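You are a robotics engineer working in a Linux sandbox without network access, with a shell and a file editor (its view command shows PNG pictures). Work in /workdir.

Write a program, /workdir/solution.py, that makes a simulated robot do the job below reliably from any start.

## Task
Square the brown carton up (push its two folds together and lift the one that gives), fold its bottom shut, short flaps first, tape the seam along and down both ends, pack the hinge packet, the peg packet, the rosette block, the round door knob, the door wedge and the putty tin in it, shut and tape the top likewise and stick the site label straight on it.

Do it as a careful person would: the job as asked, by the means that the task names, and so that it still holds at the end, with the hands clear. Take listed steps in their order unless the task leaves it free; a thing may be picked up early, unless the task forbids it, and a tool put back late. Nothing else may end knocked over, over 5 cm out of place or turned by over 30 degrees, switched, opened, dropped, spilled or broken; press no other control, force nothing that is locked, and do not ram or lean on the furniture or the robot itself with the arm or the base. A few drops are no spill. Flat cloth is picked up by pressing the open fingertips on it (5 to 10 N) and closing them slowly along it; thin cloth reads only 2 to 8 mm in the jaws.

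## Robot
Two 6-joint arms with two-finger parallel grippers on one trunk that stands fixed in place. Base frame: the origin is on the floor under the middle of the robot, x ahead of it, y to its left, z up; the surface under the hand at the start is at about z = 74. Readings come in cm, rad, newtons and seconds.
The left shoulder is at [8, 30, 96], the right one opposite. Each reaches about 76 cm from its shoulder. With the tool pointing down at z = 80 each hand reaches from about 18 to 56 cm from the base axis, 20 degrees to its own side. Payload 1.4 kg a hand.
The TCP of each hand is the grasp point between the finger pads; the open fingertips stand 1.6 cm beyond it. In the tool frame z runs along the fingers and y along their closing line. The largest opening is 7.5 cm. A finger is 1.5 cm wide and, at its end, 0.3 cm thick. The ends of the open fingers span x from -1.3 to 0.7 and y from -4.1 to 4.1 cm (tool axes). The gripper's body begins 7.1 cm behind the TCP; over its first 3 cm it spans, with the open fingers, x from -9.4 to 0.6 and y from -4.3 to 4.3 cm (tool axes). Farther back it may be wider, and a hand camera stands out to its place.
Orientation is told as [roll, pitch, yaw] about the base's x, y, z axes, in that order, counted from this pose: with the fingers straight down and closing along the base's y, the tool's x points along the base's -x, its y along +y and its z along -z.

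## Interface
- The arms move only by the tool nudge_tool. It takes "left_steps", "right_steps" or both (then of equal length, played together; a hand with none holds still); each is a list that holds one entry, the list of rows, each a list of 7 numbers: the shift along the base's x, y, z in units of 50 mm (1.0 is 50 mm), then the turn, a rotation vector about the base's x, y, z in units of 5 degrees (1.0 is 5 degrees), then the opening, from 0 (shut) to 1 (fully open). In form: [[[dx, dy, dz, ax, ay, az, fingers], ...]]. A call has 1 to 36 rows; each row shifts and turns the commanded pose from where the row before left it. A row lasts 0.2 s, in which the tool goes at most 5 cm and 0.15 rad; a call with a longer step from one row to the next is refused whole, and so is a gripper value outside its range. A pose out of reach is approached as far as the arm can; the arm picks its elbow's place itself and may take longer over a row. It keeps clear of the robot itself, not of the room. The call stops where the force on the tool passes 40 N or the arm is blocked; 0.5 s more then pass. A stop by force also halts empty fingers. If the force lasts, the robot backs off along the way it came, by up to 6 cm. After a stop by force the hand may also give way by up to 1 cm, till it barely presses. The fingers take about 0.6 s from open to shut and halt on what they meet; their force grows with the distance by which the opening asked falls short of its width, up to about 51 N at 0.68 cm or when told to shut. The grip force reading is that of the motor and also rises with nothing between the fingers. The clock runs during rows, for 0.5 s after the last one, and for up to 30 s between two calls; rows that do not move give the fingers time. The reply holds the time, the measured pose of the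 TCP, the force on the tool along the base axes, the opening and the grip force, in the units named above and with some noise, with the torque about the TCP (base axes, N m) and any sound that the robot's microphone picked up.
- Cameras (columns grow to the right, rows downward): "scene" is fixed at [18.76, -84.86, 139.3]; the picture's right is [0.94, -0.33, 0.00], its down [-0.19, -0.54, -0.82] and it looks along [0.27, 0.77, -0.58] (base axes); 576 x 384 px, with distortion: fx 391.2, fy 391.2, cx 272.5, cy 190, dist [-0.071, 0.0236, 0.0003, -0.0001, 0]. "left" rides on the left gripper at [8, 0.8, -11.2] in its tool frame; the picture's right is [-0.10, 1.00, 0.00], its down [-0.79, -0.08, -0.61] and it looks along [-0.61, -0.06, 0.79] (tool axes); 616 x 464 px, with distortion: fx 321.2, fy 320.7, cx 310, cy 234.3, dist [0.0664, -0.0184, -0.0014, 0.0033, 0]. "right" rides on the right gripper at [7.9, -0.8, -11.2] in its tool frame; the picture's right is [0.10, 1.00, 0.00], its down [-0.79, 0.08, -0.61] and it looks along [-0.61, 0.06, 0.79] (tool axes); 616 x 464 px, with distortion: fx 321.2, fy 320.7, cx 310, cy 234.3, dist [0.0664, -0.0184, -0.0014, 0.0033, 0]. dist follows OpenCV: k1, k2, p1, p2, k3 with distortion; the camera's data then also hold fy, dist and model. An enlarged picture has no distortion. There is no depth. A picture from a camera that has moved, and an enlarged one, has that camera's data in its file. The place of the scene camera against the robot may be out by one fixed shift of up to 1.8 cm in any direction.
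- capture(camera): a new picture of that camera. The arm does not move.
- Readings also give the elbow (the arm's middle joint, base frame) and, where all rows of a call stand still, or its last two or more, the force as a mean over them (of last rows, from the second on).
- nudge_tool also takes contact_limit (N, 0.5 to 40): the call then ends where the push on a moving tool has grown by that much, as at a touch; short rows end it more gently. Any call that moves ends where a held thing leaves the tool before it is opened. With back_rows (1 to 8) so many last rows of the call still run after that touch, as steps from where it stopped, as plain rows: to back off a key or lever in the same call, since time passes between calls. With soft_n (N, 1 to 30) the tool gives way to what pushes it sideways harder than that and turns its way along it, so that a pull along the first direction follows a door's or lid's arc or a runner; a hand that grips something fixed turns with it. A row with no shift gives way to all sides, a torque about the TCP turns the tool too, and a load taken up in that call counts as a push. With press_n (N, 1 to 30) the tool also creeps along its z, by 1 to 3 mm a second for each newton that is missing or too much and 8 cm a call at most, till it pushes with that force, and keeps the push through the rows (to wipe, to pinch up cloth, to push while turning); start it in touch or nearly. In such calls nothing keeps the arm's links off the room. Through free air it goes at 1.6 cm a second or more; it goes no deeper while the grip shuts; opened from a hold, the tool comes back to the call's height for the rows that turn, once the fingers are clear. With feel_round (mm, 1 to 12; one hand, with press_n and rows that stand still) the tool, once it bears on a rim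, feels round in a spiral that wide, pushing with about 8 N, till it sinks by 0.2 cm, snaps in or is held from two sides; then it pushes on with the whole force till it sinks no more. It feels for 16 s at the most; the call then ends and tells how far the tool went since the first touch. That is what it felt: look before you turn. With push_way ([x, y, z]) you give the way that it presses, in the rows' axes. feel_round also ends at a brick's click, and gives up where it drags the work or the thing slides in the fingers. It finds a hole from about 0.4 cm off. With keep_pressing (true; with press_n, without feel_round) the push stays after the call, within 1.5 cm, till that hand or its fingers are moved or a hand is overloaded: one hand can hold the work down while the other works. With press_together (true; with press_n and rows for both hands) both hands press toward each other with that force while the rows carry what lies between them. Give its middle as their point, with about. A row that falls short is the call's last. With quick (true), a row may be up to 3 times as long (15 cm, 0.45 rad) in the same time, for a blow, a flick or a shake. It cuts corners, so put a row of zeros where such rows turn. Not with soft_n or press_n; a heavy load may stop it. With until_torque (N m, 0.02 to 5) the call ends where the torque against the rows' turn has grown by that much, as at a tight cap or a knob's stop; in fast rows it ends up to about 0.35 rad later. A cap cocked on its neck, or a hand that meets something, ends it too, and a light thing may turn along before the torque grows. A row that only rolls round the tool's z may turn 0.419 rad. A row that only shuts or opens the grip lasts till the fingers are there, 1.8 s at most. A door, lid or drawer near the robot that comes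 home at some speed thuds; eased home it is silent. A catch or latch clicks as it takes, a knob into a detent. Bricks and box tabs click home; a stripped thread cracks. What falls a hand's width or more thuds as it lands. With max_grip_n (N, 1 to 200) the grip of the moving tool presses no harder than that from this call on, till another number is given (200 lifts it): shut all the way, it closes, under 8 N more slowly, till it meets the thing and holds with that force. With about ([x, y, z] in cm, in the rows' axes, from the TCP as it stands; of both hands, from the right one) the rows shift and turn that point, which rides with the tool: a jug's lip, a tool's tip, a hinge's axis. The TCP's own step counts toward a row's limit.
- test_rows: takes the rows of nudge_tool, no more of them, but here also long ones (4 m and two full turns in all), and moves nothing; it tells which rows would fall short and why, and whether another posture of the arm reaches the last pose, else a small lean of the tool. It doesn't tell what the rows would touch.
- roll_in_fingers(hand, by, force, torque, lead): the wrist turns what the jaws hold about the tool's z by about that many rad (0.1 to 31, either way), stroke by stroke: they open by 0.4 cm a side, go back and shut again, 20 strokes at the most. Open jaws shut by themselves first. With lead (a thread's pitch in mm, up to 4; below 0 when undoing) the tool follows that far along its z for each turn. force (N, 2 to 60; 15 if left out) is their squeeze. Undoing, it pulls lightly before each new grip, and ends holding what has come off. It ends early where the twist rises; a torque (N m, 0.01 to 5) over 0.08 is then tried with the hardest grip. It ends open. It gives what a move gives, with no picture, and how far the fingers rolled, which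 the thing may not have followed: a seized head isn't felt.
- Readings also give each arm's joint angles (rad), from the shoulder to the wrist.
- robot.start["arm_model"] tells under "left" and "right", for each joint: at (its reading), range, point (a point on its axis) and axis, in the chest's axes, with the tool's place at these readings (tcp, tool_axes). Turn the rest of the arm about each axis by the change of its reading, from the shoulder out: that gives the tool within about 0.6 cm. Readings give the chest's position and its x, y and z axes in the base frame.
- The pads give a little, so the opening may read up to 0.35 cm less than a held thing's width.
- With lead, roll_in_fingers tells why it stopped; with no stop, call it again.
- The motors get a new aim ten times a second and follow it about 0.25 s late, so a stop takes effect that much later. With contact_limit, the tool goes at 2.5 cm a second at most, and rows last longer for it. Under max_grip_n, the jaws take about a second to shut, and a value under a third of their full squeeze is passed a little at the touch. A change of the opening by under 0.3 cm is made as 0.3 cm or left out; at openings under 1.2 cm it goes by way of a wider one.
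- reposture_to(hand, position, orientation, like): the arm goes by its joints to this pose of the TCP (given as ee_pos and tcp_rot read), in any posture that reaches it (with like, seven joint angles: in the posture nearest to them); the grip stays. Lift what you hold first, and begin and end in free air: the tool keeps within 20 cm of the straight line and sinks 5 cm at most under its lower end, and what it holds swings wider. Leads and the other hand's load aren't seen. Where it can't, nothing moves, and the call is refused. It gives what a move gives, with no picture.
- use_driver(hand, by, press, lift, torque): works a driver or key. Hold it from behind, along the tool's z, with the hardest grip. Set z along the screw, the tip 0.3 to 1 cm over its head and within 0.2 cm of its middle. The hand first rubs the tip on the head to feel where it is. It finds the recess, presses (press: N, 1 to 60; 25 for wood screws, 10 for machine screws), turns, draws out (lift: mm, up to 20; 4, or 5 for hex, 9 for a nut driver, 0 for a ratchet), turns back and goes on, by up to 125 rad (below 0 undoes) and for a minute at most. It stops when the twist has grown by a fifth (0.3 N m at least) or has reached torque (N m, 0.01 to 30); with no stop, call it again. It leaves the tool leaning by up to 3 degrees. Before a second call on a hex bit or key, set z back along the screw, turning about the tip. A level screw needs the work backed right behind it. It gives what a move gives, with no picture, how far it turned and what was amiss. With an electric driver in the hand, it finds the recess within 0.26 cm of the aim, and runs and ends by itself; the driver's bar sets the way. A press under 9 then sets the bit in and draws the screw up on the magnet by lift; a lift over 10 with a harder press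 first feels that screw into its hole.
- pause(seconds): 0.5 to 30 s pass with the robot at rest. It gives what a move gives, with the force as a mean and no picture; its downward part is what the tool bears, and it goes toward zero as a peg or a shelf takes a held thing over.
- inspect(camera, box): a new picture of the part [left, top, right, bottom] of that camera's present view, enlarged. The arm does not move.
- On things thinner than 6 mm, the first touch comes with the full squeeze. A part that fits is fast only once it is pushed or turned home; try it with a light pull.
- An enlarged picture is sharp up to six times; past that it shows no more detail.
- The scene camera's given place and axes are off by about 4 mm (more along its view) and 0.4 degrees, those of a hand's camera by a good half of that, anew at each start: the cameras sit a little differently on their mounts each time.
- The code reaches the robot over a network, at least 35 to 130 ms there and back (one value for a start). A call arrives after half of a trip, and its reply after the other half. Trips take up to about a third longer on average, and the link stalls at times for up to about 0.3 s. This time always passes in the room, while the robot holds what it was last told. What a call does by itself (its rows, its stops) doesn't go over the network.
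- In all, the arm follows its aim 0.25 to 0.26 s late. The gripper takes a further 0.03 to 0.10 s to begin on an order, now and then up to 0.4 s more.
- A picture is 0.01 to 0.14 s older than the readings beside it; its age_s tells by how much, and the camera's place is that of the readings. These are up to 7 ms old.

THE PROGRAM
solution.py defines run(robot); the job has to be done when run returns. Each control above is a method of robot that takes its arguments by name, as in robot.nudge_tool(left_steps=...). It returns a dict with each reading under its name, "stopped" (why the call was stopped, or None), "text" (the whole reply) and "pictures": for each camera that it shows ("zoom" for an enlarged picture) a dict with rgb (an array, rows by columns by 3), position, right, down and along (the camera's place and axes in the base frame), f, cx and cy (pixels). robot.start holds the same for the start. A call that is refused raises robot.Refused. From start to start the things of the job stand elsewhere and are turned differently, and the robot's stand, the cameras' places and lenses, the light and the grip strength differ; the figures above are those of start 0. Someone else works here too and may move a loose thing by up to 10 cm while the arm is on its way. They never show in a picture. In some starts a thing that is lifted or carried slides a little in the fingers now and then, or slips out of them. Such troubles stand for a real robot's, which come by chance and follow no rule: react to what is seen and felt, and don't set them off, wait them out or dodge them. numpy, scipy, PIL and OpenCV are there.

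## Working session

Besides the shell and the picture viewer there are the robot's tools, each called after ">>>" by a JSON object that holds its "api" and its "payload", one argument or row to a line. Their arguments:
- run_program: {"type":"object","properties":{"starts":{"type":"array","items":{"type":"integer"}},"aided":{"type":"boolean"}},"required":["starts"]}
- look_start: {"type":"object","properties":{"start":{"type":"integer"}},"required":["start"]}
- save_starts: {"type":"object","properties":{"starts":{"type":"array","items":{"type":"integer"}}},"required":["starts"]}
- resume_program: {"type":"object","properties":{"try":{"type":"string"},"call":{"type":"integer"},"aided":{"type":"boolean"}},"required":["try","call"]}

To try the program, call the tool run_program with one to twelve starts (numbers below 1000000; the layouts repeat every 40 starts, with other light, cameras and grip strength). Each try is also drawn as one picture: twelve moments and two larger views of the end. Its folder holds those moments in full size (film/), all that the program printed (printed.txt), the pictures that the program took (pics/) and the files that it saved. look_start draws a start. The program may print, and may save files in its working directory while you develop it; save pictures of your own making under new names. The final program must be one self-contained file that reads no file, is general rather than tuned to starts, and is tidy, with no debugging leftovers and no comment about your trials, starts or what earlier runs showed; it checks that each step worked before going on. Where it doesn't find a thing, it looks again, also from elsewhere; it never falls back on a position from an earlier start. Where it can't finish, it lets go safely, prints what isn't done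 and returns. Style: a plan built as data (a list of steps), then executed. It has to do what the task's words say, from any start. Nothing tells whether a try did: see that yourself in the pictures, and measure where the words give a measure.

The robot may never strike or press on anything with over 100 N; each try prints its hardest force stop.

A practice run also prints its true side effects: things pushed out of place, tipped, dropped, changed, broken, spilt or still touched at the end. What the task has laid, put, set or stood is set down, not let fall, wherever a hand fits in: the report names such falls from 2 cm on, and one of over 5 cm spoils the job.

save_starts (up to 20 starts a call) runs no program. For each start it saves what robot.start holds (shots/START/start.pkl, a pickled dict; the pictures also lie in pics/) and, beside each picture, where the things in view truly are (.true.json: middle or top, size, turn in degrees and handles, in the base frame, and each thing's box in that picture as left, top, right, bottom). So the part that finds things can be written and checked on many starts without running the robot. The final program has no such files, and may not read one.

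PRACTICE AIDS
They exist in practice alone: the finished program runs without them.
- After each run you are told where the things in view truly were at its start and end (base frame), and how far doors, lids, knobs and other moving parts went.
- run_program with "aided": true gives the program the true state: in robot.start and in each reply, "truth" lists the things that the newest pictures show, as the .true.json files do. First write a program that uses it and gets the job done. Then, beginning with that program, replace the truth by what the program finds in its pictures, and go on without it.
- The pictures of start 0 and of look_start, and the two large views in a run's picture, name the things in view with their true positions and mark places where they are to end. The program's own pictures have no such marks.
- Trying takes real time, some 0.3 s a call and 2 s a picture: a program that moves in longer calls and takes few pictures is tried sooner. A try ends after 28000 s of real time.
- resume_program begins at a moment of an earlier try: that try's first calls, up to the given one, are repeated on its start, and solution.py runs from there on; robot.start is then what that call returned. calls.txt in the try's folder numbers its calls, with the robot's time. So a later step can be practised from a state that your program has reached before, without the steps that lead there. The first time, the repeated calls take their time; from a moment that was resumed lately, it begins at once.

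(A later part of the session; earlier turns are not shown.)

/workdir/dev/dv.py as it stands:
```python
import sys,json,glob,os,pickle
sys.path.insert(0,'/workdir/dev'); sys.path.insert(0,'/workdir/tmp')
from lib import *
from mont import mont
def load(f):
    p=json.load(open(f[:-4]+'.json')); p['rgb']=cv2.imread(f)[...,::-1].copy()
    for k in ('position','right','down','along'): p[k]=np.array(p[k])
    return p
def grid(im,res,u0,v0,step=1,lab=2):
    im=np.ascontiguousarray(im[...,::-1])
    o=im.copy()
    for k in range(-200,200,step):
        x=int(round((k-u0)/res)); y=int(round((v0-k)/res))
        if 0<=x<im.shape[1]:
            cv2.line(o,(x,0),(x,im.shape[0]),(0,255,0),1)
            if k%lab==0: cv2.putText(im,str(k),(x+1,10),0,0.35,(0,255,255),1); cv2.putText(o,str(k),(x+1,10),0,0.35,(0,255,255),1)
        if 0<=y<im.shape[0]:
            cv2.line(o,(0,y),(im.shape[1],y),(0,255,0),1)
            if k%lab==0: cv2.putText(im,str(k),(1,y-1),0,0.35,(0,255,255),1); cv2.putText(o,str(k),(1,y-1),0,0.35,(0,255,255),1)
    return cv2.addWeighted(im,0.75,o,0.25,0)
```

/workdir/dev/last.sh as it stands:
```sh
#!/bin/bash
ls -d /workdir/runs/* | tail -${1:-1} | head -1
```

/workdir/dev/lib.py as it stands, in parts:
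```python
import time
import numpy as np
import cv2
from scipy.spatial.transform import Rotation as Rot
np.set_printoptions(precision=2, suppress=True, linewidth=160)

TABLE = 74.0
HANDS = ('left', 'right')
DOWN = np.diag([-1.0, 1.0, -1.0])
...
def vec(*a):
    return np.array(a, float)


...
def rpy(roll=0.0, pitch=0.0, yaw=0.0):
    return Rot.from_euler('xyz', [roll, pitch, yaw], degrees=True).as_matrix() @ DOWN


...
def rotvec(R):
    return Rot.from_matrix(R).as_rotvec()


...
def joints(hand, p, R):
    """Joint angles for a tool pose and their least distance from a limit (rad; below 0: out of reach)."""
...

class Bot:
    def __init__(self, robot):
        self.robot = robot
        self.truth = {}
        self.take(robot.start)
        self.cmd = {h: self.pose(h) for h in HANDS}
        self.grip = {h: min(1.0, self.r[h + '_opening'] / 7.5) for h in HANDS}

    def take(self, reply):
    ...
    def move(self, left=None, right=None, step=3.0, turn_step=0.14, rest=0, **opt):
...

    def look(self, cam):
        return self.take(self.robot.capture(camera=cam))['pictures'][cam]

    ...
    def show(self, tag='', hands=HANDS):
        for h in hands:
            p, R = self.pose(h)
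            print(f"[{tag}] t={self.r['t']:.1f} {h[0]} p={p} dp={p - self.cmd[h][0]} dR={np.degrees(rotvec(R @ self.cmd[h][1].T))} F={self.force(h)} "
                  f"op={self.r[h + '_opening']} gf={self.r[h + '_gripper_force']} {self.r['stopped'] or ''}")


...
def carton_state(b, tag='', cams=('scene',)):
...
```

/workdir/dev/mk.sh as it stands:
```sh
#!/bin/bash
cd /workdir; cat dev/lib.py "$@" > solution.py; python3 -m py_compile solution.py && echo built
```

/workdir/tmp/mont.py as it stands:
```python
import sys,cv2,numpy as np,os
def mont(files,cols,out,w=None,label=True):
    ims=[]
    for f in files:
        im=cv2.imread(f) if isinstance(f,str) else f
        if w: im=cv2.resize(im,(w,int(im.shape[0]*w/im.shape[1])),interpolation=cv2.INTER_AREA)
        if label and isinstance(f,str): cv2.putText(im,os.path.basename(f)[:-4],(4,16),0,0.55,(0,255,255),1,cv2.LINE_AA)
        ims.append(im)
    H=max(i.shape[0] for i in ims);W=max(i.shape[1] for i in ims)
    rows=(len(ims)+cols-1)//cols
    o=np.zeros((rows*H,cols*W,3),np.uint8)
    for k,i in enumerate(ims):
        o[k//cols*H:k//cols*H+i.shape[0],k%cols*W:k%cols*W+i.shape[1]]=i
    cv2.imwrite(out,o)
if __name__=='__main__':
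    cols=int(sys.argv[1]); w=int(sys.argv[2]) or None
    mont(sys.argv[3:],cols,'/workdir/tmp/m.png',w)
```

>>> {"api": "run_program", "payload": {
  "starts": [0],
  "aided": true
}}

```text
start 0: the program ran to its end; ended at 29 s after 24 calls; force stops 0; side effects: none; picture: runs/009_start0/film.png
truly, at the start (base frame, cm): brown carton middle [43.5, 4.0, 74.2], turned -90.0 degrees; hinge packet middle [35.1, 28.1, 75.4], turned -179.0 degrees; brown carton inside top [39.0, 4.0, 82.8], turned -90.0 degrees; peg packet middle [32.9, 41.0, 75.7], turned -21.0 degrees; rosette block middle [62.6, 12.4, 75.2], turned -23.0 degrees; round door knob middle [46.6, 30.4, 75.9], turned 103.0 degrees; door wedge middle [59.4, 23.2, 75.5], turned -88.0 degrees; putty tin middle [63.4, 35.5, 75.7], turned -34.0 degrees; site label middle [42.0, -50.0, 81.5], turned -90.0 degrees; brown carton back bottom flap middle [34.1, -13.0, 75.2], turned to 0.0 degrees (shut 90.0, open 0.0); brown carton front bottom flap middle [34.1, 4.0, 74.2], turned to 0.0 degrees (shut 90.0, open 0.0); brown carton left bottom flap middle [34.5, 7.5, 74.9], turned to 0.0 degrees (shut 90.0, open 0.0); brown carton right bottom flap middle [34.5, -16.5, 74.5], turned to -0.0 degrees (shut 90.0, open 0.0); brown carton back wall middle [43.5, -13.0, 75.2], turned to 178.0 degrees (shut 90.0, open 0.0); brown carton left wall middle [43.5, 7.5, 74.9], turned to 2.0 degrees (shut 90.0, open 0.0); brown carton right wall middle [43.5, -16.5, 74.5], turned to 2.0 degrees (shut 90.0, open 0.0)
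truly, at the end (base frame, cm): brown carton middle [43.7, 5.1, 74.2], turned -91.0 degrees; hinge packet middle [35.1, 28.1, 75.4], turned -179.0 degrees; brown carton inside top [39.2, 5.2, 82.8], turned -91.0 degrees; peg packet middle [32.9, 41.0, 75.7], turned -21.0 degrees; rosette block middle [62.6, 12.4, 75.2], turned -23.0 degrees; round door knob middle [46.6, 30.4, 75.9], turned 103.0 degrees; door wedge middle [59.4, 23.2, 75.5], turned -88.0 degrees; putty tin middle [63.4, 35.5, 75.7], turned -34.0 degrees; site label middle [42.0, -50.0, 81.5], turned -90.0 degrees; brown carton left wall middle [43.7, 8.6, 74.9], turned to 2.0 degrees (shut 90.0, open 0.0); brown carton left bottom flap middle [34.7, 8.7, 74.9], turned to 0.0 degrees (shut 90.0, open 0.0); brown carton left top flap middle [52.7, 8.5, 74.9], turned to 0.0 degrees (shut 90.0, open 0.0); brown carton front bottom flap middle [34.3, 5.2, 74.2], turned to 0.0 degrees (shut 90.0, open 0.0); brown carton front top flap middle [53.1, 5.0, 74.2], turned to 0.0 degrees (shut 90.0, open 0.0); brown carton back wall middle [43.4, -11.9, 75.2], turned to 178.0 degrees (shut 90.0, open 0.0); brown carton right wall middle [43.4, -15.4, 74.5], turned to 2.0 degrees (shut 90.0, open 0.0)
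truly, parts that move: brown carton back bottom flap turns from 90 (shut) to 0 (open) degrees: 0 at the start, 0 to 0 on the way, 0 at the end; brown carton front bottom flap turns from 90 (shut) to 0 (open) degrees: 0 at the start, 0 to 0 on the way, 0 at the end; brown carton left bottom flap turns from 90 (shut) to 0 (open) degrees: 0 at the start, 0 to 0 on the way, 0 at the end; brown carton right bottom flap turns from 90 (shut) to 0 (open) degrees: -0 at the start, -0 to -0 on the way, -0 at the end; brown carton back wall turns from 90 (shut) to 0 (open) degrees: 178 at the start, 178 to 178 on the way, 178 at the end; brown carton left wall turns from 90 (shut) to 0 (open) degrees: 2 at the start, 2 to 2 on the way, 2 at the end; brown carton right wall turns from 90 (shut) to 0 (open) degrees: 2 at the start, 2 to 2 on the way, 2 at the end; brown carton left top flap turns from 90 (shut) to 0 (open) degrees: 0 at the start, 0 to 0 on the way, 0 at the end
dp=[0.5  0.45 1.43] dR=[ 0.59 -0.81  0.28] F=[-0.2  3.6  7.1] op=0.0 gf=39.0 
[down] t=5.8 r p=[ 40.55 -27.72  75.62] dp=[ 0.19 -0.17  1.26] dR=[-0.    0.08 -0.4 ] F=[-1.8 -3.   9.1] op=0.0 gf=39.2 
[touch] t=7.8 l p=[42.15 18.9  75.79] dp=[0.51 2.6  1.25] dR=[2.13 0.25 2.46] F=[-2.8 12.6 15.9] op=0.0 gf=39.0 
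[touch] t=7.8 r p=[ 40.63 -27.22  75.78] dp=[ 0.27 -2.67  0.72] dR=[-3.85  0.32 -2.18] F=[ -2.9 -10.5  13.8] op=0.0 gf=39.1 
<touch> c=[43.5, 4.0, 74.2] yaw=-90.0 tilt=0 sz=[24.0, 10.1, 0.4] bbf=0 bw=178 lbf=0 ltf=0 lw=2 rbf=-0 rw=2
[a10] t=9.4 r p=[ 40.72 -24.45  76.96] dp=[ 0.36 -0.73 -0.59] dR=[-1.25 -0.5  -0.19] F=[ 1.3 -1.  -1.5] op=0.0 gf=39.5 
<a10> c=[43.6, 5.0, 74.2] yaw=-91.0 tilt=0 sz=[24.0, 10.1, 0.4] bbf=0 bw=178 lbf=0 lw=2 rbf=-0 rtf=-0 rw=2
[a20] t=10.7 r p=[ 39.95 -23.45  79.2 ] dp=[-0.41 -0.51 -0.96] dR=[-0.73  0.59  0.06] F=[ 0.7 -1.8 -1.6] op=0.0 gf=39.3 
<a20> c=[43.7, 5.1, 74.2] yaw=-91.0 tilt=0 sz=[24.0, 10.1, 0.4] bbf=0 bw=178 lbf=0 ltf=0 lw=2 rbf=-0 rw=2
[a35] t=12.4 r p=[ 39.91 -21.05  82.83] dp=[-0.45 -0.09 -0.92] dR=[0.36 0.71 0.74] F=[-0.3 -0.2 -1.6] op=0.0 gf=39.3 
<a35> c=[43.7, 5.1, 74.2] yaw=-91.0 tilt=0 sz=[24.0, 10.1, 0.4] in=[39.2, 5.2, 82.8],-91.0 bbf=0 bw=178 lbf=0 ltf=0 lw=2 rbf=-0 rw=2
[a50] t=14.1 r p=[ 39.94 -18.27  85.73] dp=[-0.42 -0.14 -1.01] dR=[0.25 0.88 0.81] F=[ 0.6 -0.9 -2. ] op=0.0 gf=39.3 
<a50> c=[43.7, 5.1, 74.2] yaw=-91.0 tilt=0 sz=[24.0, 10.1, 0.4] in=[39.2, 5.2, 82.8],-91.0 bbf=0 bw=178 lbf=0 ltf=0 lw=2 rbf=-0 rw=2
[a70] t=16.0 r p=[ 40.02 -13.61  88.31] dp=[-0.34 -0.23 -1.12] dR=[0.09 1.11 0.96] F=[ 0.6 -0.9 -2.3] op=0.0 gf=39.1 
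<a70> c=[43.7, 5.1, 74.2] yaw=-91.0 tilt=0 sz=[24.0, 10.1, 0.4] bbf=0 bw=178 fbf=0 lbf=0 ltf=0 lw=2 rbf=-0 rw=2
[a90] t=17.9 r p=[40.22 -8.13 90.65] dp=[-0.14 -0.08  0.29] dR=[ 0.73 -0.72  0.91] F=[-3.5 -2.  -1.2] op=0.0 gf=39.3 
<a90> c=[43.7, 5.1, 74.2] yaw=-91.0 tilt=0 sz=[24.0, 10.1, 0.4] in=[39.2, 5.2, 82.8],-91.0 bbf=0 bw=178 fbf=0 lbf=0 ltf=0 lw=2 rw=2
[a105] t=19.6 r p=[40.02 -4.35 90.03] dp=[-0.34 -0.3   0.2 ] dR=[ 0.46 -0.09  0.96] F=[-3.5 -1.5 -0.6] op=0.0 gf=39.2 
<a105> c=[43.7, 5.1, 74.2] yaw=-91.0 tilt=0 sz=[24.0, 10.1, 0.4] in=[39.2, 5.2, 82.8],-91.0 bbf=0 bw=178 fbf=0 lbf=0 ltf=0 lw=2 rw=2
<rel> c=[43.7, 5.1, 74.2] yaw=-91.0 tilt=0 sz=[24.0, 10.1, 0.4] in=[39.2, 5.2, 82.8],-91.0 bw=178 fbf=0 lbf=0 ltf=0 lw=2 rbf=-0 rw=2
<rel5> c=[43.7, 5.1, 74.2] yaw=-91.0 tilt=0 sz=[24.0, 10.1, 0.4] in=[39.2, 5.2, 82.8],-91.0 bw=178 fbf=0 lbf=0 ltf=0 lw=2 rbf=-0 rw=2
```

```bash
cd /workdir; d=$(dev/last.sh); python3 tmp/mont.py 4 400 $(ls $d/pics/*.png | tail -12)
```

```text
(no output)
```

View /workdir/tmp/m.png

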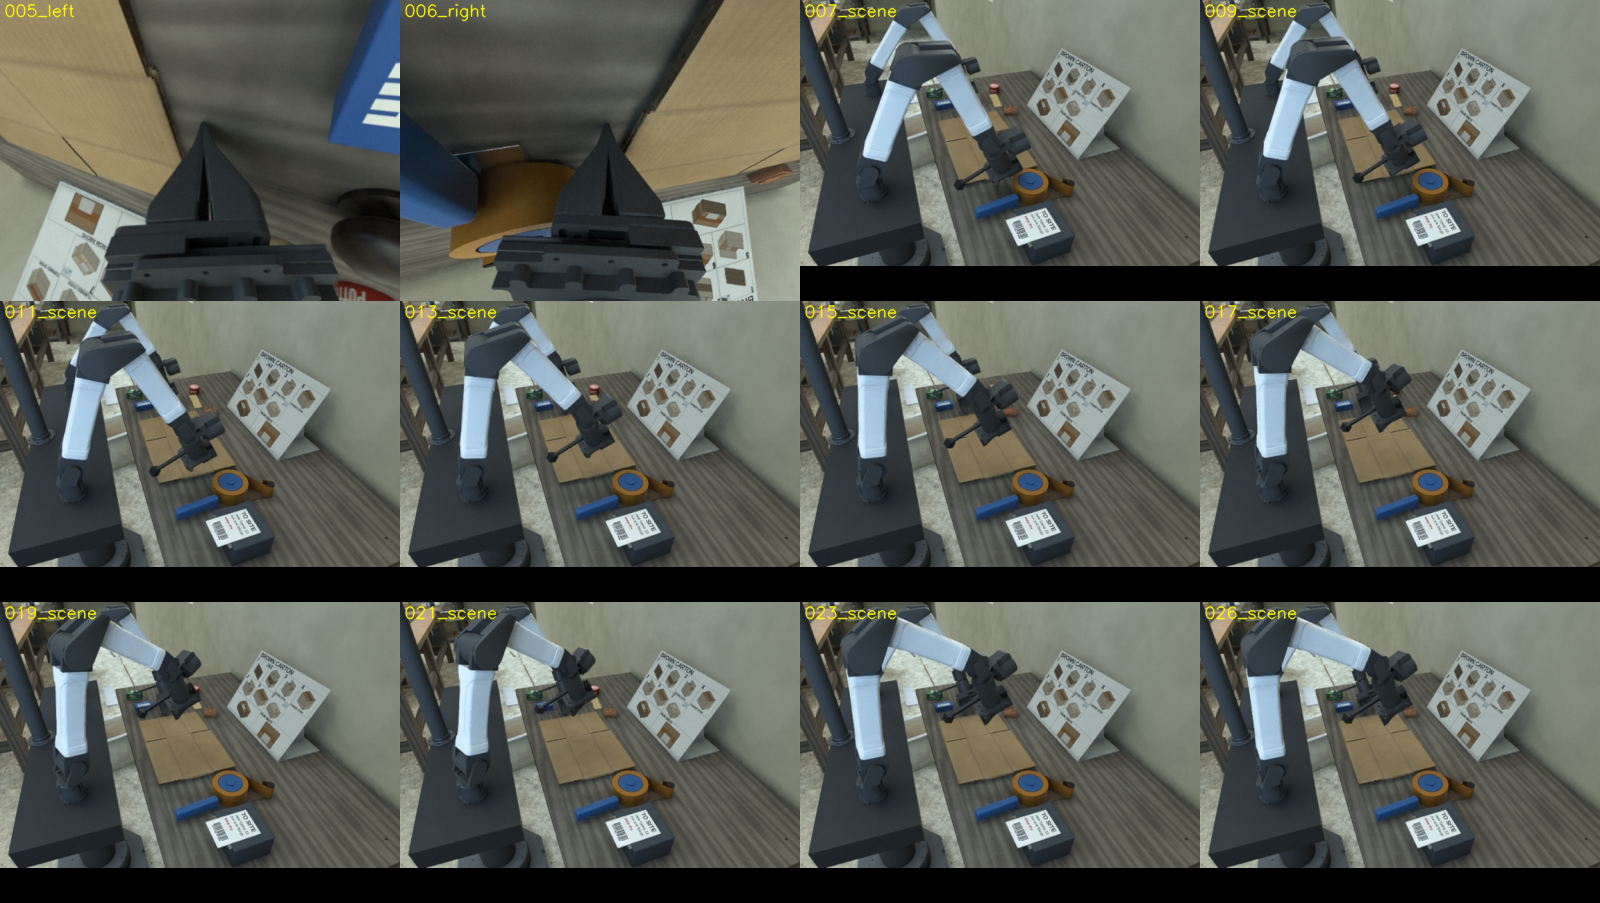

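```bash
cd /workdir; cat >> dev/lib.py <<'E'

def chain(hand, q):
    """Tool pose, and each joint's point and axis, at the joint angles q."""
    s = 1.0 if hand == 'left' else -1.0
    axes = [-s * Z, Y, Y, Y, s * X, s * Z]
    links = [vec(6, 30 * s, 96), vec(2, 0, 0), vec(0, 0, 26.4), vec(24.5, 0, 6.0), vec(0, 0, -7.4), vec(0, 0, 0)]
    p, R, P, A = np.zeros(3), np.eye(3), [], []
    for link, axis, angle in zip(links, axes, q - vec(0, 0, 1, 1, 1, 0) * np.pi / 2):
        p = p + R @ link
        P.append(p)
        A.append(R @ axis)
        R = R @ Rot.from_rotvec(axis * angle).as_matrix()
    R = R @ DOWN
    return p + R @ vec(4.4, 0, 16.63), R, np.array(P), np.array(A)

E
cat > dev/e1.py <<'E'
import pickle
def run(robot):
    b=Bot(robot)
    rng=np.random.default_rng(0)
    log=[]
    base={'left':[(vec(35,35,92),rpy(0,-20,0)),(vec(55,30,88),rpy(0,-45,0)),(vec(35,22,88),rpy(-30,-10,-40))],
          'right':[(vec(35,-35,95),rpy(0,-20,0)),(vec(55,-30,95),rpy(0,-65,0)),(vec(35,-22,95),rpy(30,-10,40))]}
    for k in range(3):
        b.move(left=[base['left'][k]],right=[base['right'][k]])
        q0={h:joints(h,*base[h][k])[0] for h in HANDS}
        for i in range(20):
            amp=[0.08,0.08,0.03,0.01][i%4]
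            tq={h:q0[h]+rng.uniform(-amp,amp,6) if i%4<2 else tq[h]+rng.uniform(-amp,amp,6) for h in HANDS}
            b.move(**{h:[chain(h,tq[h])[:2]] for h in HANDS},step=1.5,turn_step=0.05)
            a=dict(b.r); a.pop('pictures')
            if i%5==0: c=b.take(robot.pause(seconds=1.0)); c=dict(c); c.pop('pictures')
            else: c=None
            log.append(({h:joints(h,*b.cmd[h])[0] for h in HANDS},a,c))
    pickle.dump(log,open('j.pkl','wb'))
E
dev/mk.sh dev/e1.py
```

```text
built
```

>>> {"api": "run_program", "payload": {
  "starts": [0,1]
}}

```text
start 0: the program ran to its end; ended at 100 s after 75 calls; force stops 0; side effects: none; picture: runs/010_start0/film.png
truly, at the start (base frame, cm): brown carton middle [43.5, 4.0, 74.2], turned -90.0 degrees; hinge packet middle [35.1, 28.1, 75.4], turned -179.0 degrees; brown carton inside top [39.0, 4.0, 82.8], turned -90.0 degrees; peg packet middle [32.9, 41.0, 75.7], turned -21.0 degrees; rosette block middle [62.6, 12.4, 75.2], turned -23.0 degrees; round door knob middle [46.6, 30.4, 75.9], turned 103.0 degrees; door wedge middle [59.4, 23.2, 75.5], turned -88.0 degrees; putty tin middle [63.4, 35.5, 75.7], turned -34.0 degrees; site label middle [42.0, -50.0, 81.5], turned -90.0 degrees; brown carton back bottom flap middle [34.1, -13.0, 75.2], turned to 0.0 degrees (shut 90.0, open 0.0); brown carton front bottom flap middle [34.1, 4.0, 74.2], turned to 0.0 degrees (shut 90.0, open 0.0); brown carton left bottom flap middle [34.5, 7.5, 74.9], turned to 0.0 degrees (shut 90.0, open 0.0); brown carton right bottom flap middle [34.5, -16.5, 74.5], turned to -0.0 degrees (shut 90.0, open 0.0); brown carton back wall middle [43.5, -13.0, 75.2], turned to 178.0 degrees (shut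 90.0, open 0.0); brown carton left wall middle [43.5, 7.5, 74.9], turned to 2.0 degrees (shut 90.0, open 0.0); brown carton right wall middle [43.5, -16.5, 74.5], turned to 2.0 degrees (shut 90.0, open 0.0)
truly, at the end (base frame, cm): brown carton middle [43.5, 4.0, 74.2], turned -90.0 degrees; hinge packet middle [35.1, 28.1, 75.4], turned -179.0 degrees; brown carton inside top [39.0, 4.0, 82.8], turned -90.0 degrees; peg packet middle [32.9, 41.0, 75.7], turned -21.0 degrees; rosette block middle [62.6, 12.4, 75.2], turned -23.0 degrees; round door knob middle [46.6, 30.4, 75.9], turned 103.0 degrees; door wedge middle [59.4, 23.2, 75.5], turned -88.0 degrees; putty tin middle [63.4, 35.5, 75.7], turned -34.0 degrees; site label middle [42.0, -50.0, 81.5], turned -90.0 degrees; brown carton left bottom flap middle [34.5, 7.5, 74.9], turned to 0.0 degrees (shut 90.0, open 0.0); brown carton right bottom flap middle [34.5, -16.5, 74.5], turned to -0.0 degrees (shut 90.0, open 0.0); brown carton back bottom flap middle [34.1, -13.0, 75.2], turned to 0.0 degrees (shut 90.0, open 0.0); brown carton left wall middle [43.5, 7.5, 74.9], turned to 2.0 degrees (shut 90.0, open 0.0); brown carton right wall middle [43.5, -16.5, 74.5], turned to 2.0 degrees (shut 90.0, open 0.0); brown carton front bottom flap middle [34.1, 4.0, 74.2], turned to 0.0 degrees (shut 90.0, open 0.0); brown carton back wall middle [43.5, -13.0, 75.2], turned to 178.0 degrees (shut 90.0, open 0.0)
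truly, parts that move: brown carton back bottom flap turns from 90 (shut) to 0 (open) degrees: 0 at the start, 0 to 0 on the way, 0 at the end; brown carton front bottom flap turns from 90 (shut) to 0 (open) degrees: 0 at the start, 0 to 0 on the way, 0 at the end; brown carton left bottom flap turns from 90 (shut) to 0 (open) degrees: 0 at the start, 0 to 0 on the way, 0 at the end; brown carton right bottom flap turns from 90 (shut) to 0 (open) degrees: -0 at the start, -0 to -0 on the way, -0 at the end; brown carton back wall turns from 90 (shut) to 0 (open) degrees: 178 at the start, 178 to 178 on the way, 178 at the end; brown carton left wall turns from 90 (shut) to 0 (open) degrees: 2 at the start, 2 to 2 on the way, 2 at the end; brown carton right wall turns from 90 (shut) to 0 (open) degrees: 2 at the start, 2 to 2 on the way, 2 at the end; brown carton back top flap turns from 90 (shut) to 0 (open) degrees: 0 at the start, 0 to 0 on the way, 0 at the end

start 1: the program ran to its end; ended at 104 s after 75 calls; force stops 0; side effects: none; picture: runs/010_start1/film.png
truly, at the start (base frame, cm): brown carton middle [51.4, 7.5, 74.2], turned -82.0 degrees; hinge packet middle [55.8, 35.1, 75.4], turned 174.0 degrees; brown carton inside top [47.0, 6.9, 82.8], turned -82.0 degrees; peg packet middle [41.8, 29.2, 75.7], turned 12.0 degrees; rosette block middle [58.8, 25.9, 75.2], turned -161.0 degrees; round door knob middle [71.4, 27.9, 75.9], turned -109.0 degrees; door wedge middle [66.3, 39.3, 75.5], turned -24.0 degrees; putty tin middle [47.2, 49.9, 75.7], turned 116.0 degrees; site label middle [51.7, -48.6, 81.5], turned -111.0 degrees; brown carton front bottom flap middle [42.1, 6.2, 74.2], turned to 0.0 degrees (shut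 90.0, open 0.0); brown carton back bottom flap middle [44.5, -10.6, 75.2], turned to 0.0 degrees (shut 90.0, open 0.0); brown carton left bottom flap middle [42.0, 9.8, 74.9], turned to 0.0 degrees (shut 90.0, open 0.0); brown carton right bottom flap middle [45.4, -14.0, 74.5], turned to -0.0 degrees (shut 90.0, open 0.0); brown carton back wall middle [53.8, -9.3, 75.2], turned to 178.0 degrees (shut 90.0, open 0.0); brown carton left wall middle [50.9, 11.0, 74.9], turned to 2.0 degrees (shut 90.0, open 0.0); brown carton front top flap middle [60.7, 8.8, 74.2], turned to 0.0 degrees (shut 90.0, open 0.0)
truly, at the end (base frame, cm): brown carton middle [51.4, 7.5, 74.2], turned -82.0 degrees; hinge packet middle [55.8, 35.1, 75.4], turned 174.0 degrees; brown carton inside top [47.0, 6.9, 82.8], turned -82.0 degrees; peg packet middle [41.8, 29.2, 75.7], turned 12.0 degrees; rosette block middle [58.8, 25.9, 75.2], turned -161.0 degrees; round door knob middle [71.4, 27.9, 75.9], turned -109.0 degrees; door wedge middle [66.3, 39.3, 75.5], turned -24.0 degrees; putty tin middle [47.2, 49.9, 75.7], turned 116.0 degrees; site label middle [51.7, -48.6, 81.5], turned -111.0 degrees; brown carton left bottom flap middle [42.0, 9.8, 74.9], turned to 0.0 degrees (shut 90.0, open 0.0); brown carton front bottom flap middle [42.1, 6.2, 74.2], turned to 0.0 degrees (shut 90.0, open 0.0); brown carton right bottom flap middle [45.4, -14.0, 74.5], turned to -0.0 degrees (shut 90.0, open 0.0); brown carton left wall middle [50.9, 11.0, 74.9], turned to 2.0 degrees (shut 90.0, open 0.0); brown carton back bottom flap middle [44.5, -10.6, 75.2], turned to 0.0 degrees (shut 90.0, open 0.0); blue tape gun middle [53.4, -29.9, 76.9], turned -4.0 degrees; brown carton right wall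 middle [54.3, -12.8, 74.5], turned to 2.0 degrees (shut 90.0, open 0.0)
truly, parts that move: brown carton front bottom flap turns from 90 (shut) to 0 (open) degrees: 0 at the start, 0 to 0 on the way, 0 at the end; brown carton back bottom flap turns from 90 (shut) to 0 (open) degrees: 0 at the start, 0 to 0 on the way, 0 at the end; brown carton left bottom flap turns from 90 (shut) to 0 (open) degrees: 0 at the start, 0 to 0 on the way, 0 at the end; brown carton right bottom flap turns from 90 (shut) to 0 (open) degrees: -0 at the start, -0 to -0 on the way, -0 at the end; brown carton back wall turns from 90 (shut) to 0 (open) degrees: 178 at the start, 178 to 178 on the way, 178 at the end; brown carton left wall turns from 90 (shut) to 0 (open) degrees: 2 at the start, 2 to 2 on the way, 2 at the end; brown carton front top flap turns from 90 (shut) to 0 (open) degrees: 0 at the start, 0 to 0 on the way, 0 at the end; brown carton left top flap turns from 90 (shut) to 0 (open) degrees: 0 at the start, 0 to 0 on the way, 0 at the end
```

```bash
cd /workdir; python3 - <<E
import sys; sys.path.insert(0,'/workdir/dev')
from dv import *
np.set_printoptions(precision=3)
ims=[]
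for d in sorted(glob.glob('runs/*'))[-2:]:
  L=pickle.load(open(d+'/j.pkl','rb'))
  for h in HANDS:
    qc=np.array([l[0][h] for l in L]); qm=np.array([np.delete(l[1][h+'_joint angles'],2) for l in L])
    tau=[]
    fk=[]
    for l,q in zip(L,qm):
        p,R,P,A=chain(h,q); F=np.array(l[1][h+'_contact_force']); M=np.array(l[1][h+'_moment'])
        tau.append(np.cross(A,(p-P)/100)@F+A@M); fk.append(p-l[1][h+'_ee_pos'])
    tau=np.array(tau); e=qm-qc
    print(d,h,'fk err',np.abs(fk).max(0))
    print(' Kp',np.array([np.polyfit(e[:,j],tau[:,j],1)[0] for j in range(6)]),'res',np.array([np.std(tau[:,j]-np.polyval(np.polyfit(e[:,j],tau[:,j],1),e[:,j])) for j in range(6)]))
    print(' after pause',np.abs([np.delete(np.array(l[2][h+'_joint angles'])-l[1][h+'_joint angles'],2) for l in L if l[2]]).max(0))
    for j in range(6):
        im=np.full((220,300,3),255,np.uint8); cv2.line(im,(150,0),(150,220),(200,200,200)); cv2.line(im,(0,110),(300,110),(200,200,200))
        for y in (-0.04,-0.02,0.02,0.04): cv2.line(im,(0,int(110-y*1800)),(300,int(110-y*1800)),(230,230,230))
        for i in range(1,len(L)):
            cv2.circle(im,(int(150+1000*np.clip(qc[i,j]-qm[i-1,j],-.145,.145)),int(110-1800*e[i,j])),2,[(255,0,0),(0,160,0),(0,0,255)][i//20],-1)
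        ims.append(im)
mont(ims,6,'tmp/m.png')
E
```

```text
runs/010_start0 left fk err [0.054 0.057 0.079]
 Kp [17.612  5.023 57.956 -6.343  2.078  0.718] res [0.214 0.49  0.401 0.524 0.12  0.046]
 after pause [0.002 0.002 0.005 0.008 0.006 0.005]
runs/010_start0 right fk err [0.053 0.06  0.081]
 Kp [25.779 11.12  43.435 -4.535  0.122  1.892] res [0.182 0.394 0.342 0.422 0.095 0.05 ]
 after pause [0.002 0.002 0.003 0.009 0.005 0.006]
runs/010_start1 left fk err [0.069 0.063 0.081]
 Kp [19.479  7.705 43.662 -1.41   1.818  1.47 ] res [0.23  0.444 0.388 0.481 0.118 0.052]
 after pause [0.002 0.002 0.002 0.005 0.006 0.004]
runs/010_start1 right fk err [0.059 0.094 0.076]
 Kp [23.58  12.722 47.547 -5.411  1.33   1.895] res [0.233 0.437 0.385 0.422 0.117 0.052]
 after pause [0.004 0.002 0.002 0.009 0.006 0.009]
```

View /workdir/tmp/m.png

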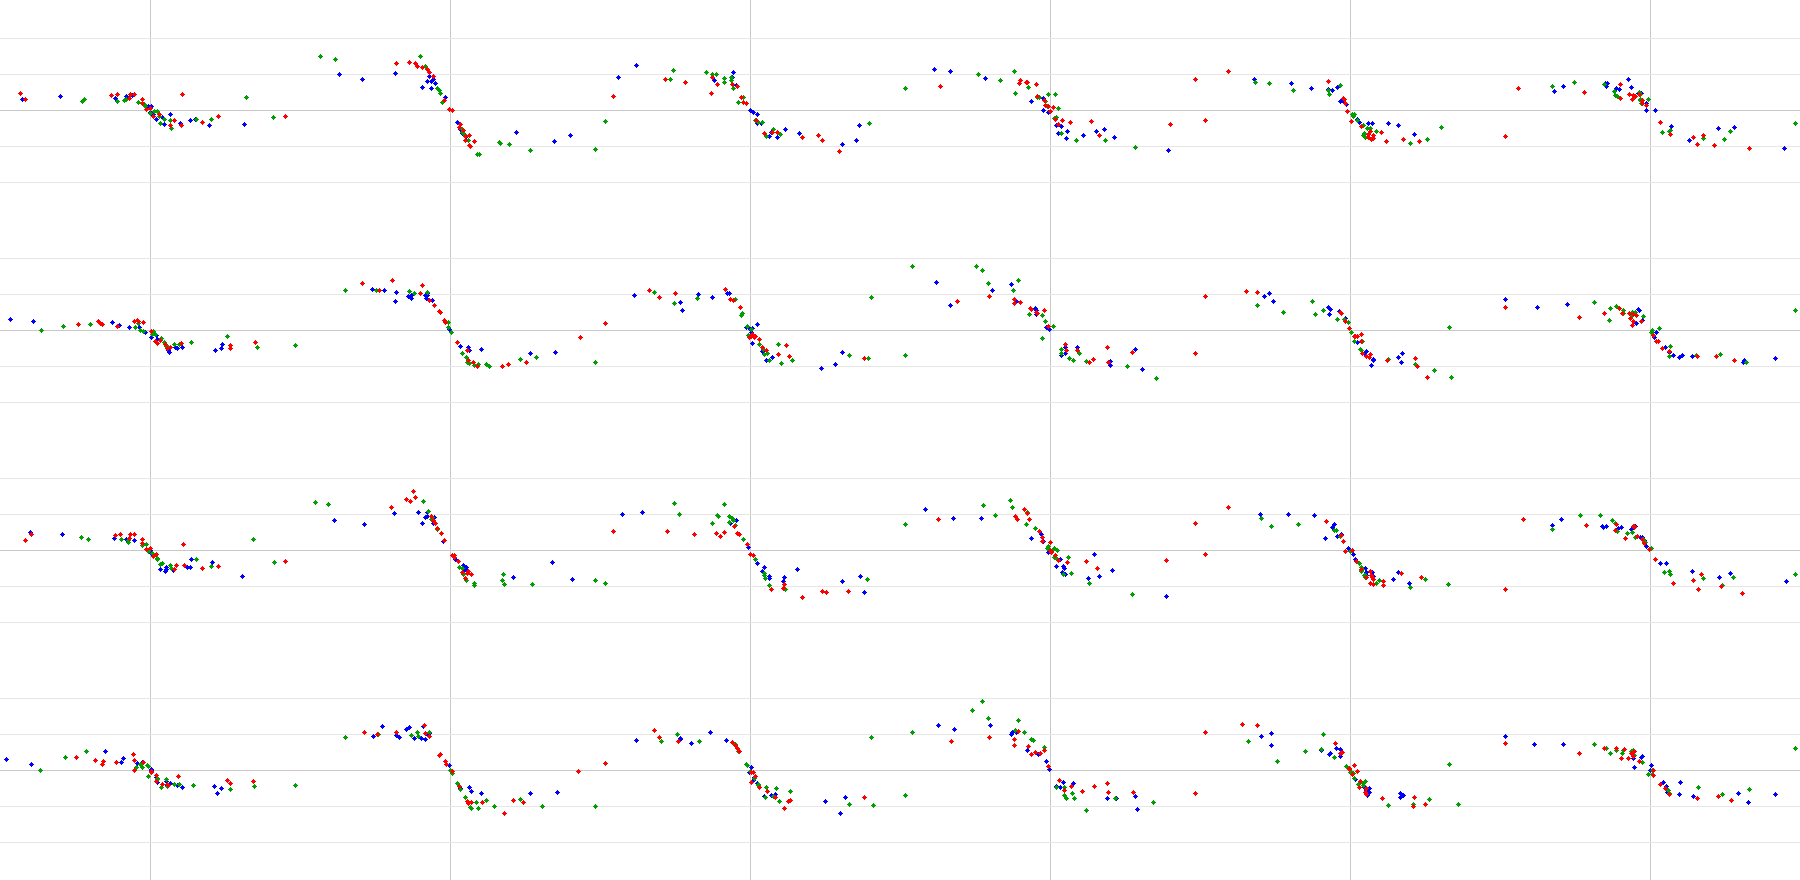

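```bash
cd /workdir; python3 - <<'E'
s=open('dev/lib.py').read()
a=s.index('class Bot:'); e=s.index('    def look(self')
new='''SLACK = vec(0.007, 0.020, 0.017, 0.017, 0.013, 0.013)


class Bot:
    def __init__(self, robot):
        self.robot = robot
        self.truth = {}
        self.take(robot.start)
        self.cmd, self.aim, self.way, self.bias = {}, {}, {}, {}
        for h in HANDS:
            self.resync(h)
        self.grip = {h: min(1.0, self.r[h + '_opening'] / 7.5) for h in HANDS}

    def resync(self, h):
        self.cmd[h] = self.aim[h] = self.pose(h)
        self.way[h], self.bias[h] = np.zeros(6), np.zeros(6)

    def take(self, reply):
        if 'left_ee_pos' in reply:
            self.r = reply
            odd = [l for l in reply['text'].split('\\n') if not l.startswith(('t:', 'left_', 'right_', 'chest', 'left joints allow', 'right joints allow'))]
            if odd:
                print('   !!', ' | '.join(odd)[:300], '|| stopped:', reply['stopped'])
        if reply.get('truth'):
            self.truth.update({t['name']: t for t in reply['truth']})
        return reply

    def pose(self, h):
        return np.array(self.r[h + '_ee_pos']), Rot.from_euler('xyz', self.r[h + '_tcp_rot']).as_matrix() @ DOWN

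    def force(self, h):
        return np.array(self.r[h + '_contact_force'])

    def send(self, goals, **opt):
        """Plays rows of (position, rotation, opening) for each hand; False if they were cut short."""
        rows = {h: [] for h in goals}
        last = {h: self.cmd[h] for h in goals}
        for k in range(len(next(iter(goals.values())))):
            d = {h: (g[k][0] - last[h][0], rotvec(g[k][1] @ last[h][1].T)) for h, g in goals.items()}
            n = max(int(max(np.linalg.norm(a) / 4.9, np.linalg.norm(b) / 0.147)) + 1 for a, b in d.values())
            for h, g in goals.items():
                rows[h] += [[float(v) for v in (*(d[h][0] / n / 5), *(np.degrees(d[h][1]) / n / 5), g[k][2])]] * n
                last[h] = g[k][:2]
        total = len(next(iter(rows.values())))
        size = int(np.ceil(total / np.ceil(total / 36)))
        for i in range(0, total, size):
            r = self.take(self.robot.nudge_tool(**{h + '_steps': [rr[i:i + size]] for h, rr in rows.items()}, **opt))
            for h in goals:
                self.grip[h] = rows[h][i:i + size][-1][6]
            if r['stopped'] or 'out of reach' in r['text']:
                for h in goals:
                    self.resync(h)
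                return False
        self.cmd.update(last)
        return True

    def command(self, h, q):
        return chain(h, q + SLACK * self.way[h] + self.bias[h])[:2]

    def move(self, left=None, right=None, step=3.0, turn_step=0.11, rest=0, settle=0, **opt):
        """Straight legs through waypoints (position, rotation, opening); None keeps a value."""
        ways = {h: w for h, w in (('left', left), ('right', right)) if w is not None}
        goals = {h: [] for h in ways}
        now = {h: (*self.aim[h], self.grip[h]) for h in ways}
        q = {h: joints(h, *self.aim[h])[0] for h in ways}
        for k in range(max(len(w) for w in ways.values())):
            to = {h: [old if k >= len(w) or i >= len(w[k]) or w[k][i] is None else w[k][i] for i, old in enumerate(now[h])]
                  for h, w in ways.items()}
            d = {h: (to[h][0] - now[h][0], rotvec(to[h][1] @ now[h][1].T)) for h in ways}
            n = max(int(max(np.linalg.norm(a) / step, np.linalg.norm(b) / turn_step) - 1e-6) + 1 for a, b in d.values())
            for h in ways:
                for i in range(1, n + 1):
                    p, R = now[h][0] + d[h][0] * i / n, Rot.from_rotvec(d[h][1] * i / n).as_matrix() @ now[h][1]
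                    q2, margin = joints(h, p, R)
                    if margin < 0:
                        print('   !! margin', h, round(margin, 2), p, q2)
                    self.way[h] = np.clip(self.way[h] + (q2 - q[h]) / 0.002, -1, 1)
                    q[h] = q2
                    goals[h].append((*self.command(h, q2), to[h][2]))
            now = to
        for h in ways:
            goals[h] += [goals[h][-1]] * rest
            self.aim[h] = (np.asarray(now[h][0], float), now[h][1])
        ok = self.send(goals, **opt)
        for _ in range(settle if ok else 0):
            if not self.settle(list(ways)):
                break
        return ok

    def settle(self, hands, tol=0.12):
        goals = {}
        for h in hands:
            p, R = self.pose(h)
            if np.linalg.norm(p - self.aim[h][0]) < tol and np.linalg.norm(rotvec(R @ self.aim[h][1].T)) < 0.02:
                continue
            q = joints(h, *self.aim[h])[0]
            want = q - joints(h, p, R)[0]
            act = np.abs(want) > 0.0015
            self.bias[h] = self.bias[h] + act * want * np.where(want * self.way[h] > 0, 0.9, 0.4)
            self.way[h] = np.where(act, np.sign(want), self.way[h])
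            goals[h] = [(*self.command(h, q), self.grip[h])] * 2
        return bool(goals) and self.send(goals)

    def go(self, h, *way, **opt):
        return self.move(**{h: list(way)}, **opt)

'''
s=s[:a]+new+s[e:]
s=s.replace("dp={p - self.cmd[h][0]} dR={np.degrees(rotvec(R @ self.cmd[h][1].T))}","dp={p - self.aim[h][0]} dR={np.degrees(rotvec(R @ self.aim[h][1].T)).round(1)}")
s=s.replace("import time\n","import time\nimport builtins\nLOG = open('log.txt', 'w')\ndef print(*a):\n    builtins.print(*a, file=LOG, flush=True)\n")
s+='''
def tip(p, R):
    return np.asarray(p, float) - R[:, 2] * 1.6

'''
open('dev/lib.py','w').write(s)
s=open('dev/dv.py').read()
s=s.replace("from lib import *","from lib import *\nfrom builtins import print")
open('dev/dv.py','w').write(s)
E
cat > dev/e2.py <<'E'
def run(robot):
    b=Bot(robot)
    RL=rpy(-30,-15,0); RR=rpy(20,-25,0)
    b.move(left=[(tip((42,19,80),RL),RL,0)],right=[(tip((41,-27,88),RR),RR,0),(tip((41,-27,80),RR),RR,0)]); b.show('pre')
    b.move(left=[(tip((42,17.5,76),RL),)],right=[(tip((41,-26.5,76),RR),)],step=1); b.show('pre2')
    b.settle(HANDS); b.show('pre3')
    b.move(left=[(tip((42,17.5,73.5),RL),)],right=[(tip((41,-26.5,73.5),RR),)],step=0.7); b.show('down')
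    zl=b.pose('left')[0][2]+1.6*RL[2,2]; zr=b.pose('right')[0][2]+1.6*RR[2,2]
    b.move(left=[(tip((42,17.5,zl+.25),RL),),(tip((42,16,zl+.2),RL),),(tip((42,16,zl-.7),RL),)],right=[(tip((41,-26.5,zr+.25),RR),),(tip((41,-25.5,zr+.25),RR),)],step=0.5); b.show('touch')
    b.move(right=[(tip((41,-23.5,zr+.3),RR),)],step=0.5); b.show('touch2')
    b.look('left'); b.look('right')
    carton_state(b,'touch')
    for a in (10,20,35,50,70,90,105):
        t=np.radians(a)
        b.move(right=[(tip((41,-8-15.5*np.cos(t)+0.5*np.sin(t),zr+15.5*np.sin(t)),RR),)],step=1.0); b.show(f'a{a}',['right'])
        carton_state(b,f'a{a}')
    b.move(right=[(tip((41,-16,92),RR),)],step=1.0)
    carton_state(b,'rel')
    robot.pause(seconds=5)
    carton_state(b,'rel5')
E
dev/mk.sh dev/e2.py
cat > dev/v.sh <<'E'
#!/bin/bash
# v.sh cols width n : show log and the last n pictures of the last run
cd /workdir; d=$(dev/last.sh); cat $d/log.txt | cut -c1-220; tail -5 $d/printed.txt; python3 tmp/mont.py $1 $2 $(ls $d/pics/*.png | grep -v '/000_' | tail -$3)
E
chmod +x dev/v.sh
```

```text
built
```

>>> {"api": "run_program", "payload": {
  "starts": [0],
  "aided": true
}}

```text
start 0: the program ran to its end; ended at 32 s after 27 calls; force stops 0; side effects: none; picture: runs/011_start0/film.png
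truly, at the start (base frame, cm): brown carton middle [43.5, 4.0, 74.2], turned -90.0 degrees; hinge packet middle [35.1, 28.1, 75.4], turned -179.0 degrees; brown carton inside top [39.0, 4.0, 82.8], turned -90.0 degrees; peg packet middle [32.9, 41.0, 75.7], turned -21.0 degrees; rosette block middle [62.6, 12.4, 75.2], turned -23.0 degrees; round door knob middle [46.6, 30.4, 75.9], turned 103.0 degrees; door wedge middle [59.4, 23.2, 75.5], turned -88.0 degrees; putty tin middle [63.4, 35.5, 75.7], turned -34.0 degrees; site label middle [42.0, -50.0, 81.5], turned -90.0 degrees; brown carton back bottom flap middle [34.1, -13.0, 75.2], turned to 0.0 degrees (shut 90.0, open 0.0); brown carton front bottom flap middle [34.1, 4.0, 74.2], turned to 0.0 degrees (shut 90.0, open 0.0); brown carton left bottom flap middle [34.5, 7.5, 74.9], turned to 0.0 degrees (shut 90.0, open 0.0); brown carton right bottom flap middle [34.5, -16.5, 74.5], turned to -0.0 degrees (shut 90.0, open 0.0); brown carton back wall middle [43.5, -13.0, 75.2], turned to 178.0 degrees (shut 90.0, open 0.0); brown carton left wall middle [43.5, 7.5, 74.9], turned to 2.0 degrees (shut 90.0, open 0.0); brown carton right wall middle [43.5, -16.5, 74.5], turned to 2.0 degrees (shut 90.0, open 0.0)
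truly, at the end (base frame, cm): brown carton middle [43.7, 5.5, 74.2], turned -91.0 degrees; hinge packet middle [35.1, 28.1, 75.4], turned -179.0 degrees; brown carton inside top [39.2, 5.5, 82.8], turned -91.0 degrees; peg packet middle [32.9, 41.0, 75.7], turned -21.0 degrees; rosette block middle [62.6, 12.4, 75.2], turned -23.0 degrees; round door knob middle [46.6, 30.4, 75.9], turned 103.0 degrees; door wedge middle [59.4, 23.2, 75.5], turned -88.0 degrees; putty tin middle [63.4, 35.5, 75.7], turned -34.0 degrees; site label middle [42.0, -50.0, 81.5], turned -90.0 degrees; brown carton left wall middle [43.7, 9.0, 74.9], turned to 2.0 degrees (shut 90.0, open 0.0); brown carton left bottom flap middle [34.7, 9.1, 74.9], turned to 0.0 degrees (shut 90.0, open 0.0); brown carton left top flap middle [52.7, 8.9, 74.9], turned to 0.0 degrees (shut 90.0, open 0.0); brown carton front bottom flap middle [34.3, 5.6, 74.2], turned to 0.0 degrees (shut 90.0, open 0.0); brown carton front top flap middle [53.1, 5.4, 74.2], turned to 0.0 degrees (shut 90.0, open 0.0); brown carton right wall middle [43.5, -15.0, 74.5], turned to 2.0 degrees (shut 90.0, open 0.0); brown carton back wall middle [43.5, -11.5, 75.2], turned to 178.0 degrees (shut 90.0, open 0.0)
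truly, parts that move: brown carton back bottom flap turns from 90 (shut) to 0 (open) degrees: 0 at the start, 0 to 0 on the way, 0 at the end; brown carton front bottom flap turns from 90 (shut) to 0 (open) degrees: 0 at the start, 0 to 0 on the way, 0 at the end; brown carton left bottom flap turns from 90 (shut) to 0 (open) degrees: 0 at the start, 0 to 0 on the way, 0 at the end; brown carton right bottom flap turns from 90 (shut) to 0 (open) degrees: -0 at the start, -0 to -0 on the way, -0 at the end; brown carton back wall turns from 90 (shut) to 0 (open) degrees: 178 at the start, 178 to 178 on the way, 178 at the end; brown carton left wall turns from 90 (shut) to 0 (open) degrees: 2 at the start, 2 to 2 on the way, 2 at the end; brown carton right wall turns from 90 (shut) to 0 (open) degrees: 2 at the start, 2 to 2 on the way, 2 at the end; brown carton left top flap turns from 90 (shut) to 0 (open) degrees: 0 at the start, 0 to 0 on the way, 0 at the end
```

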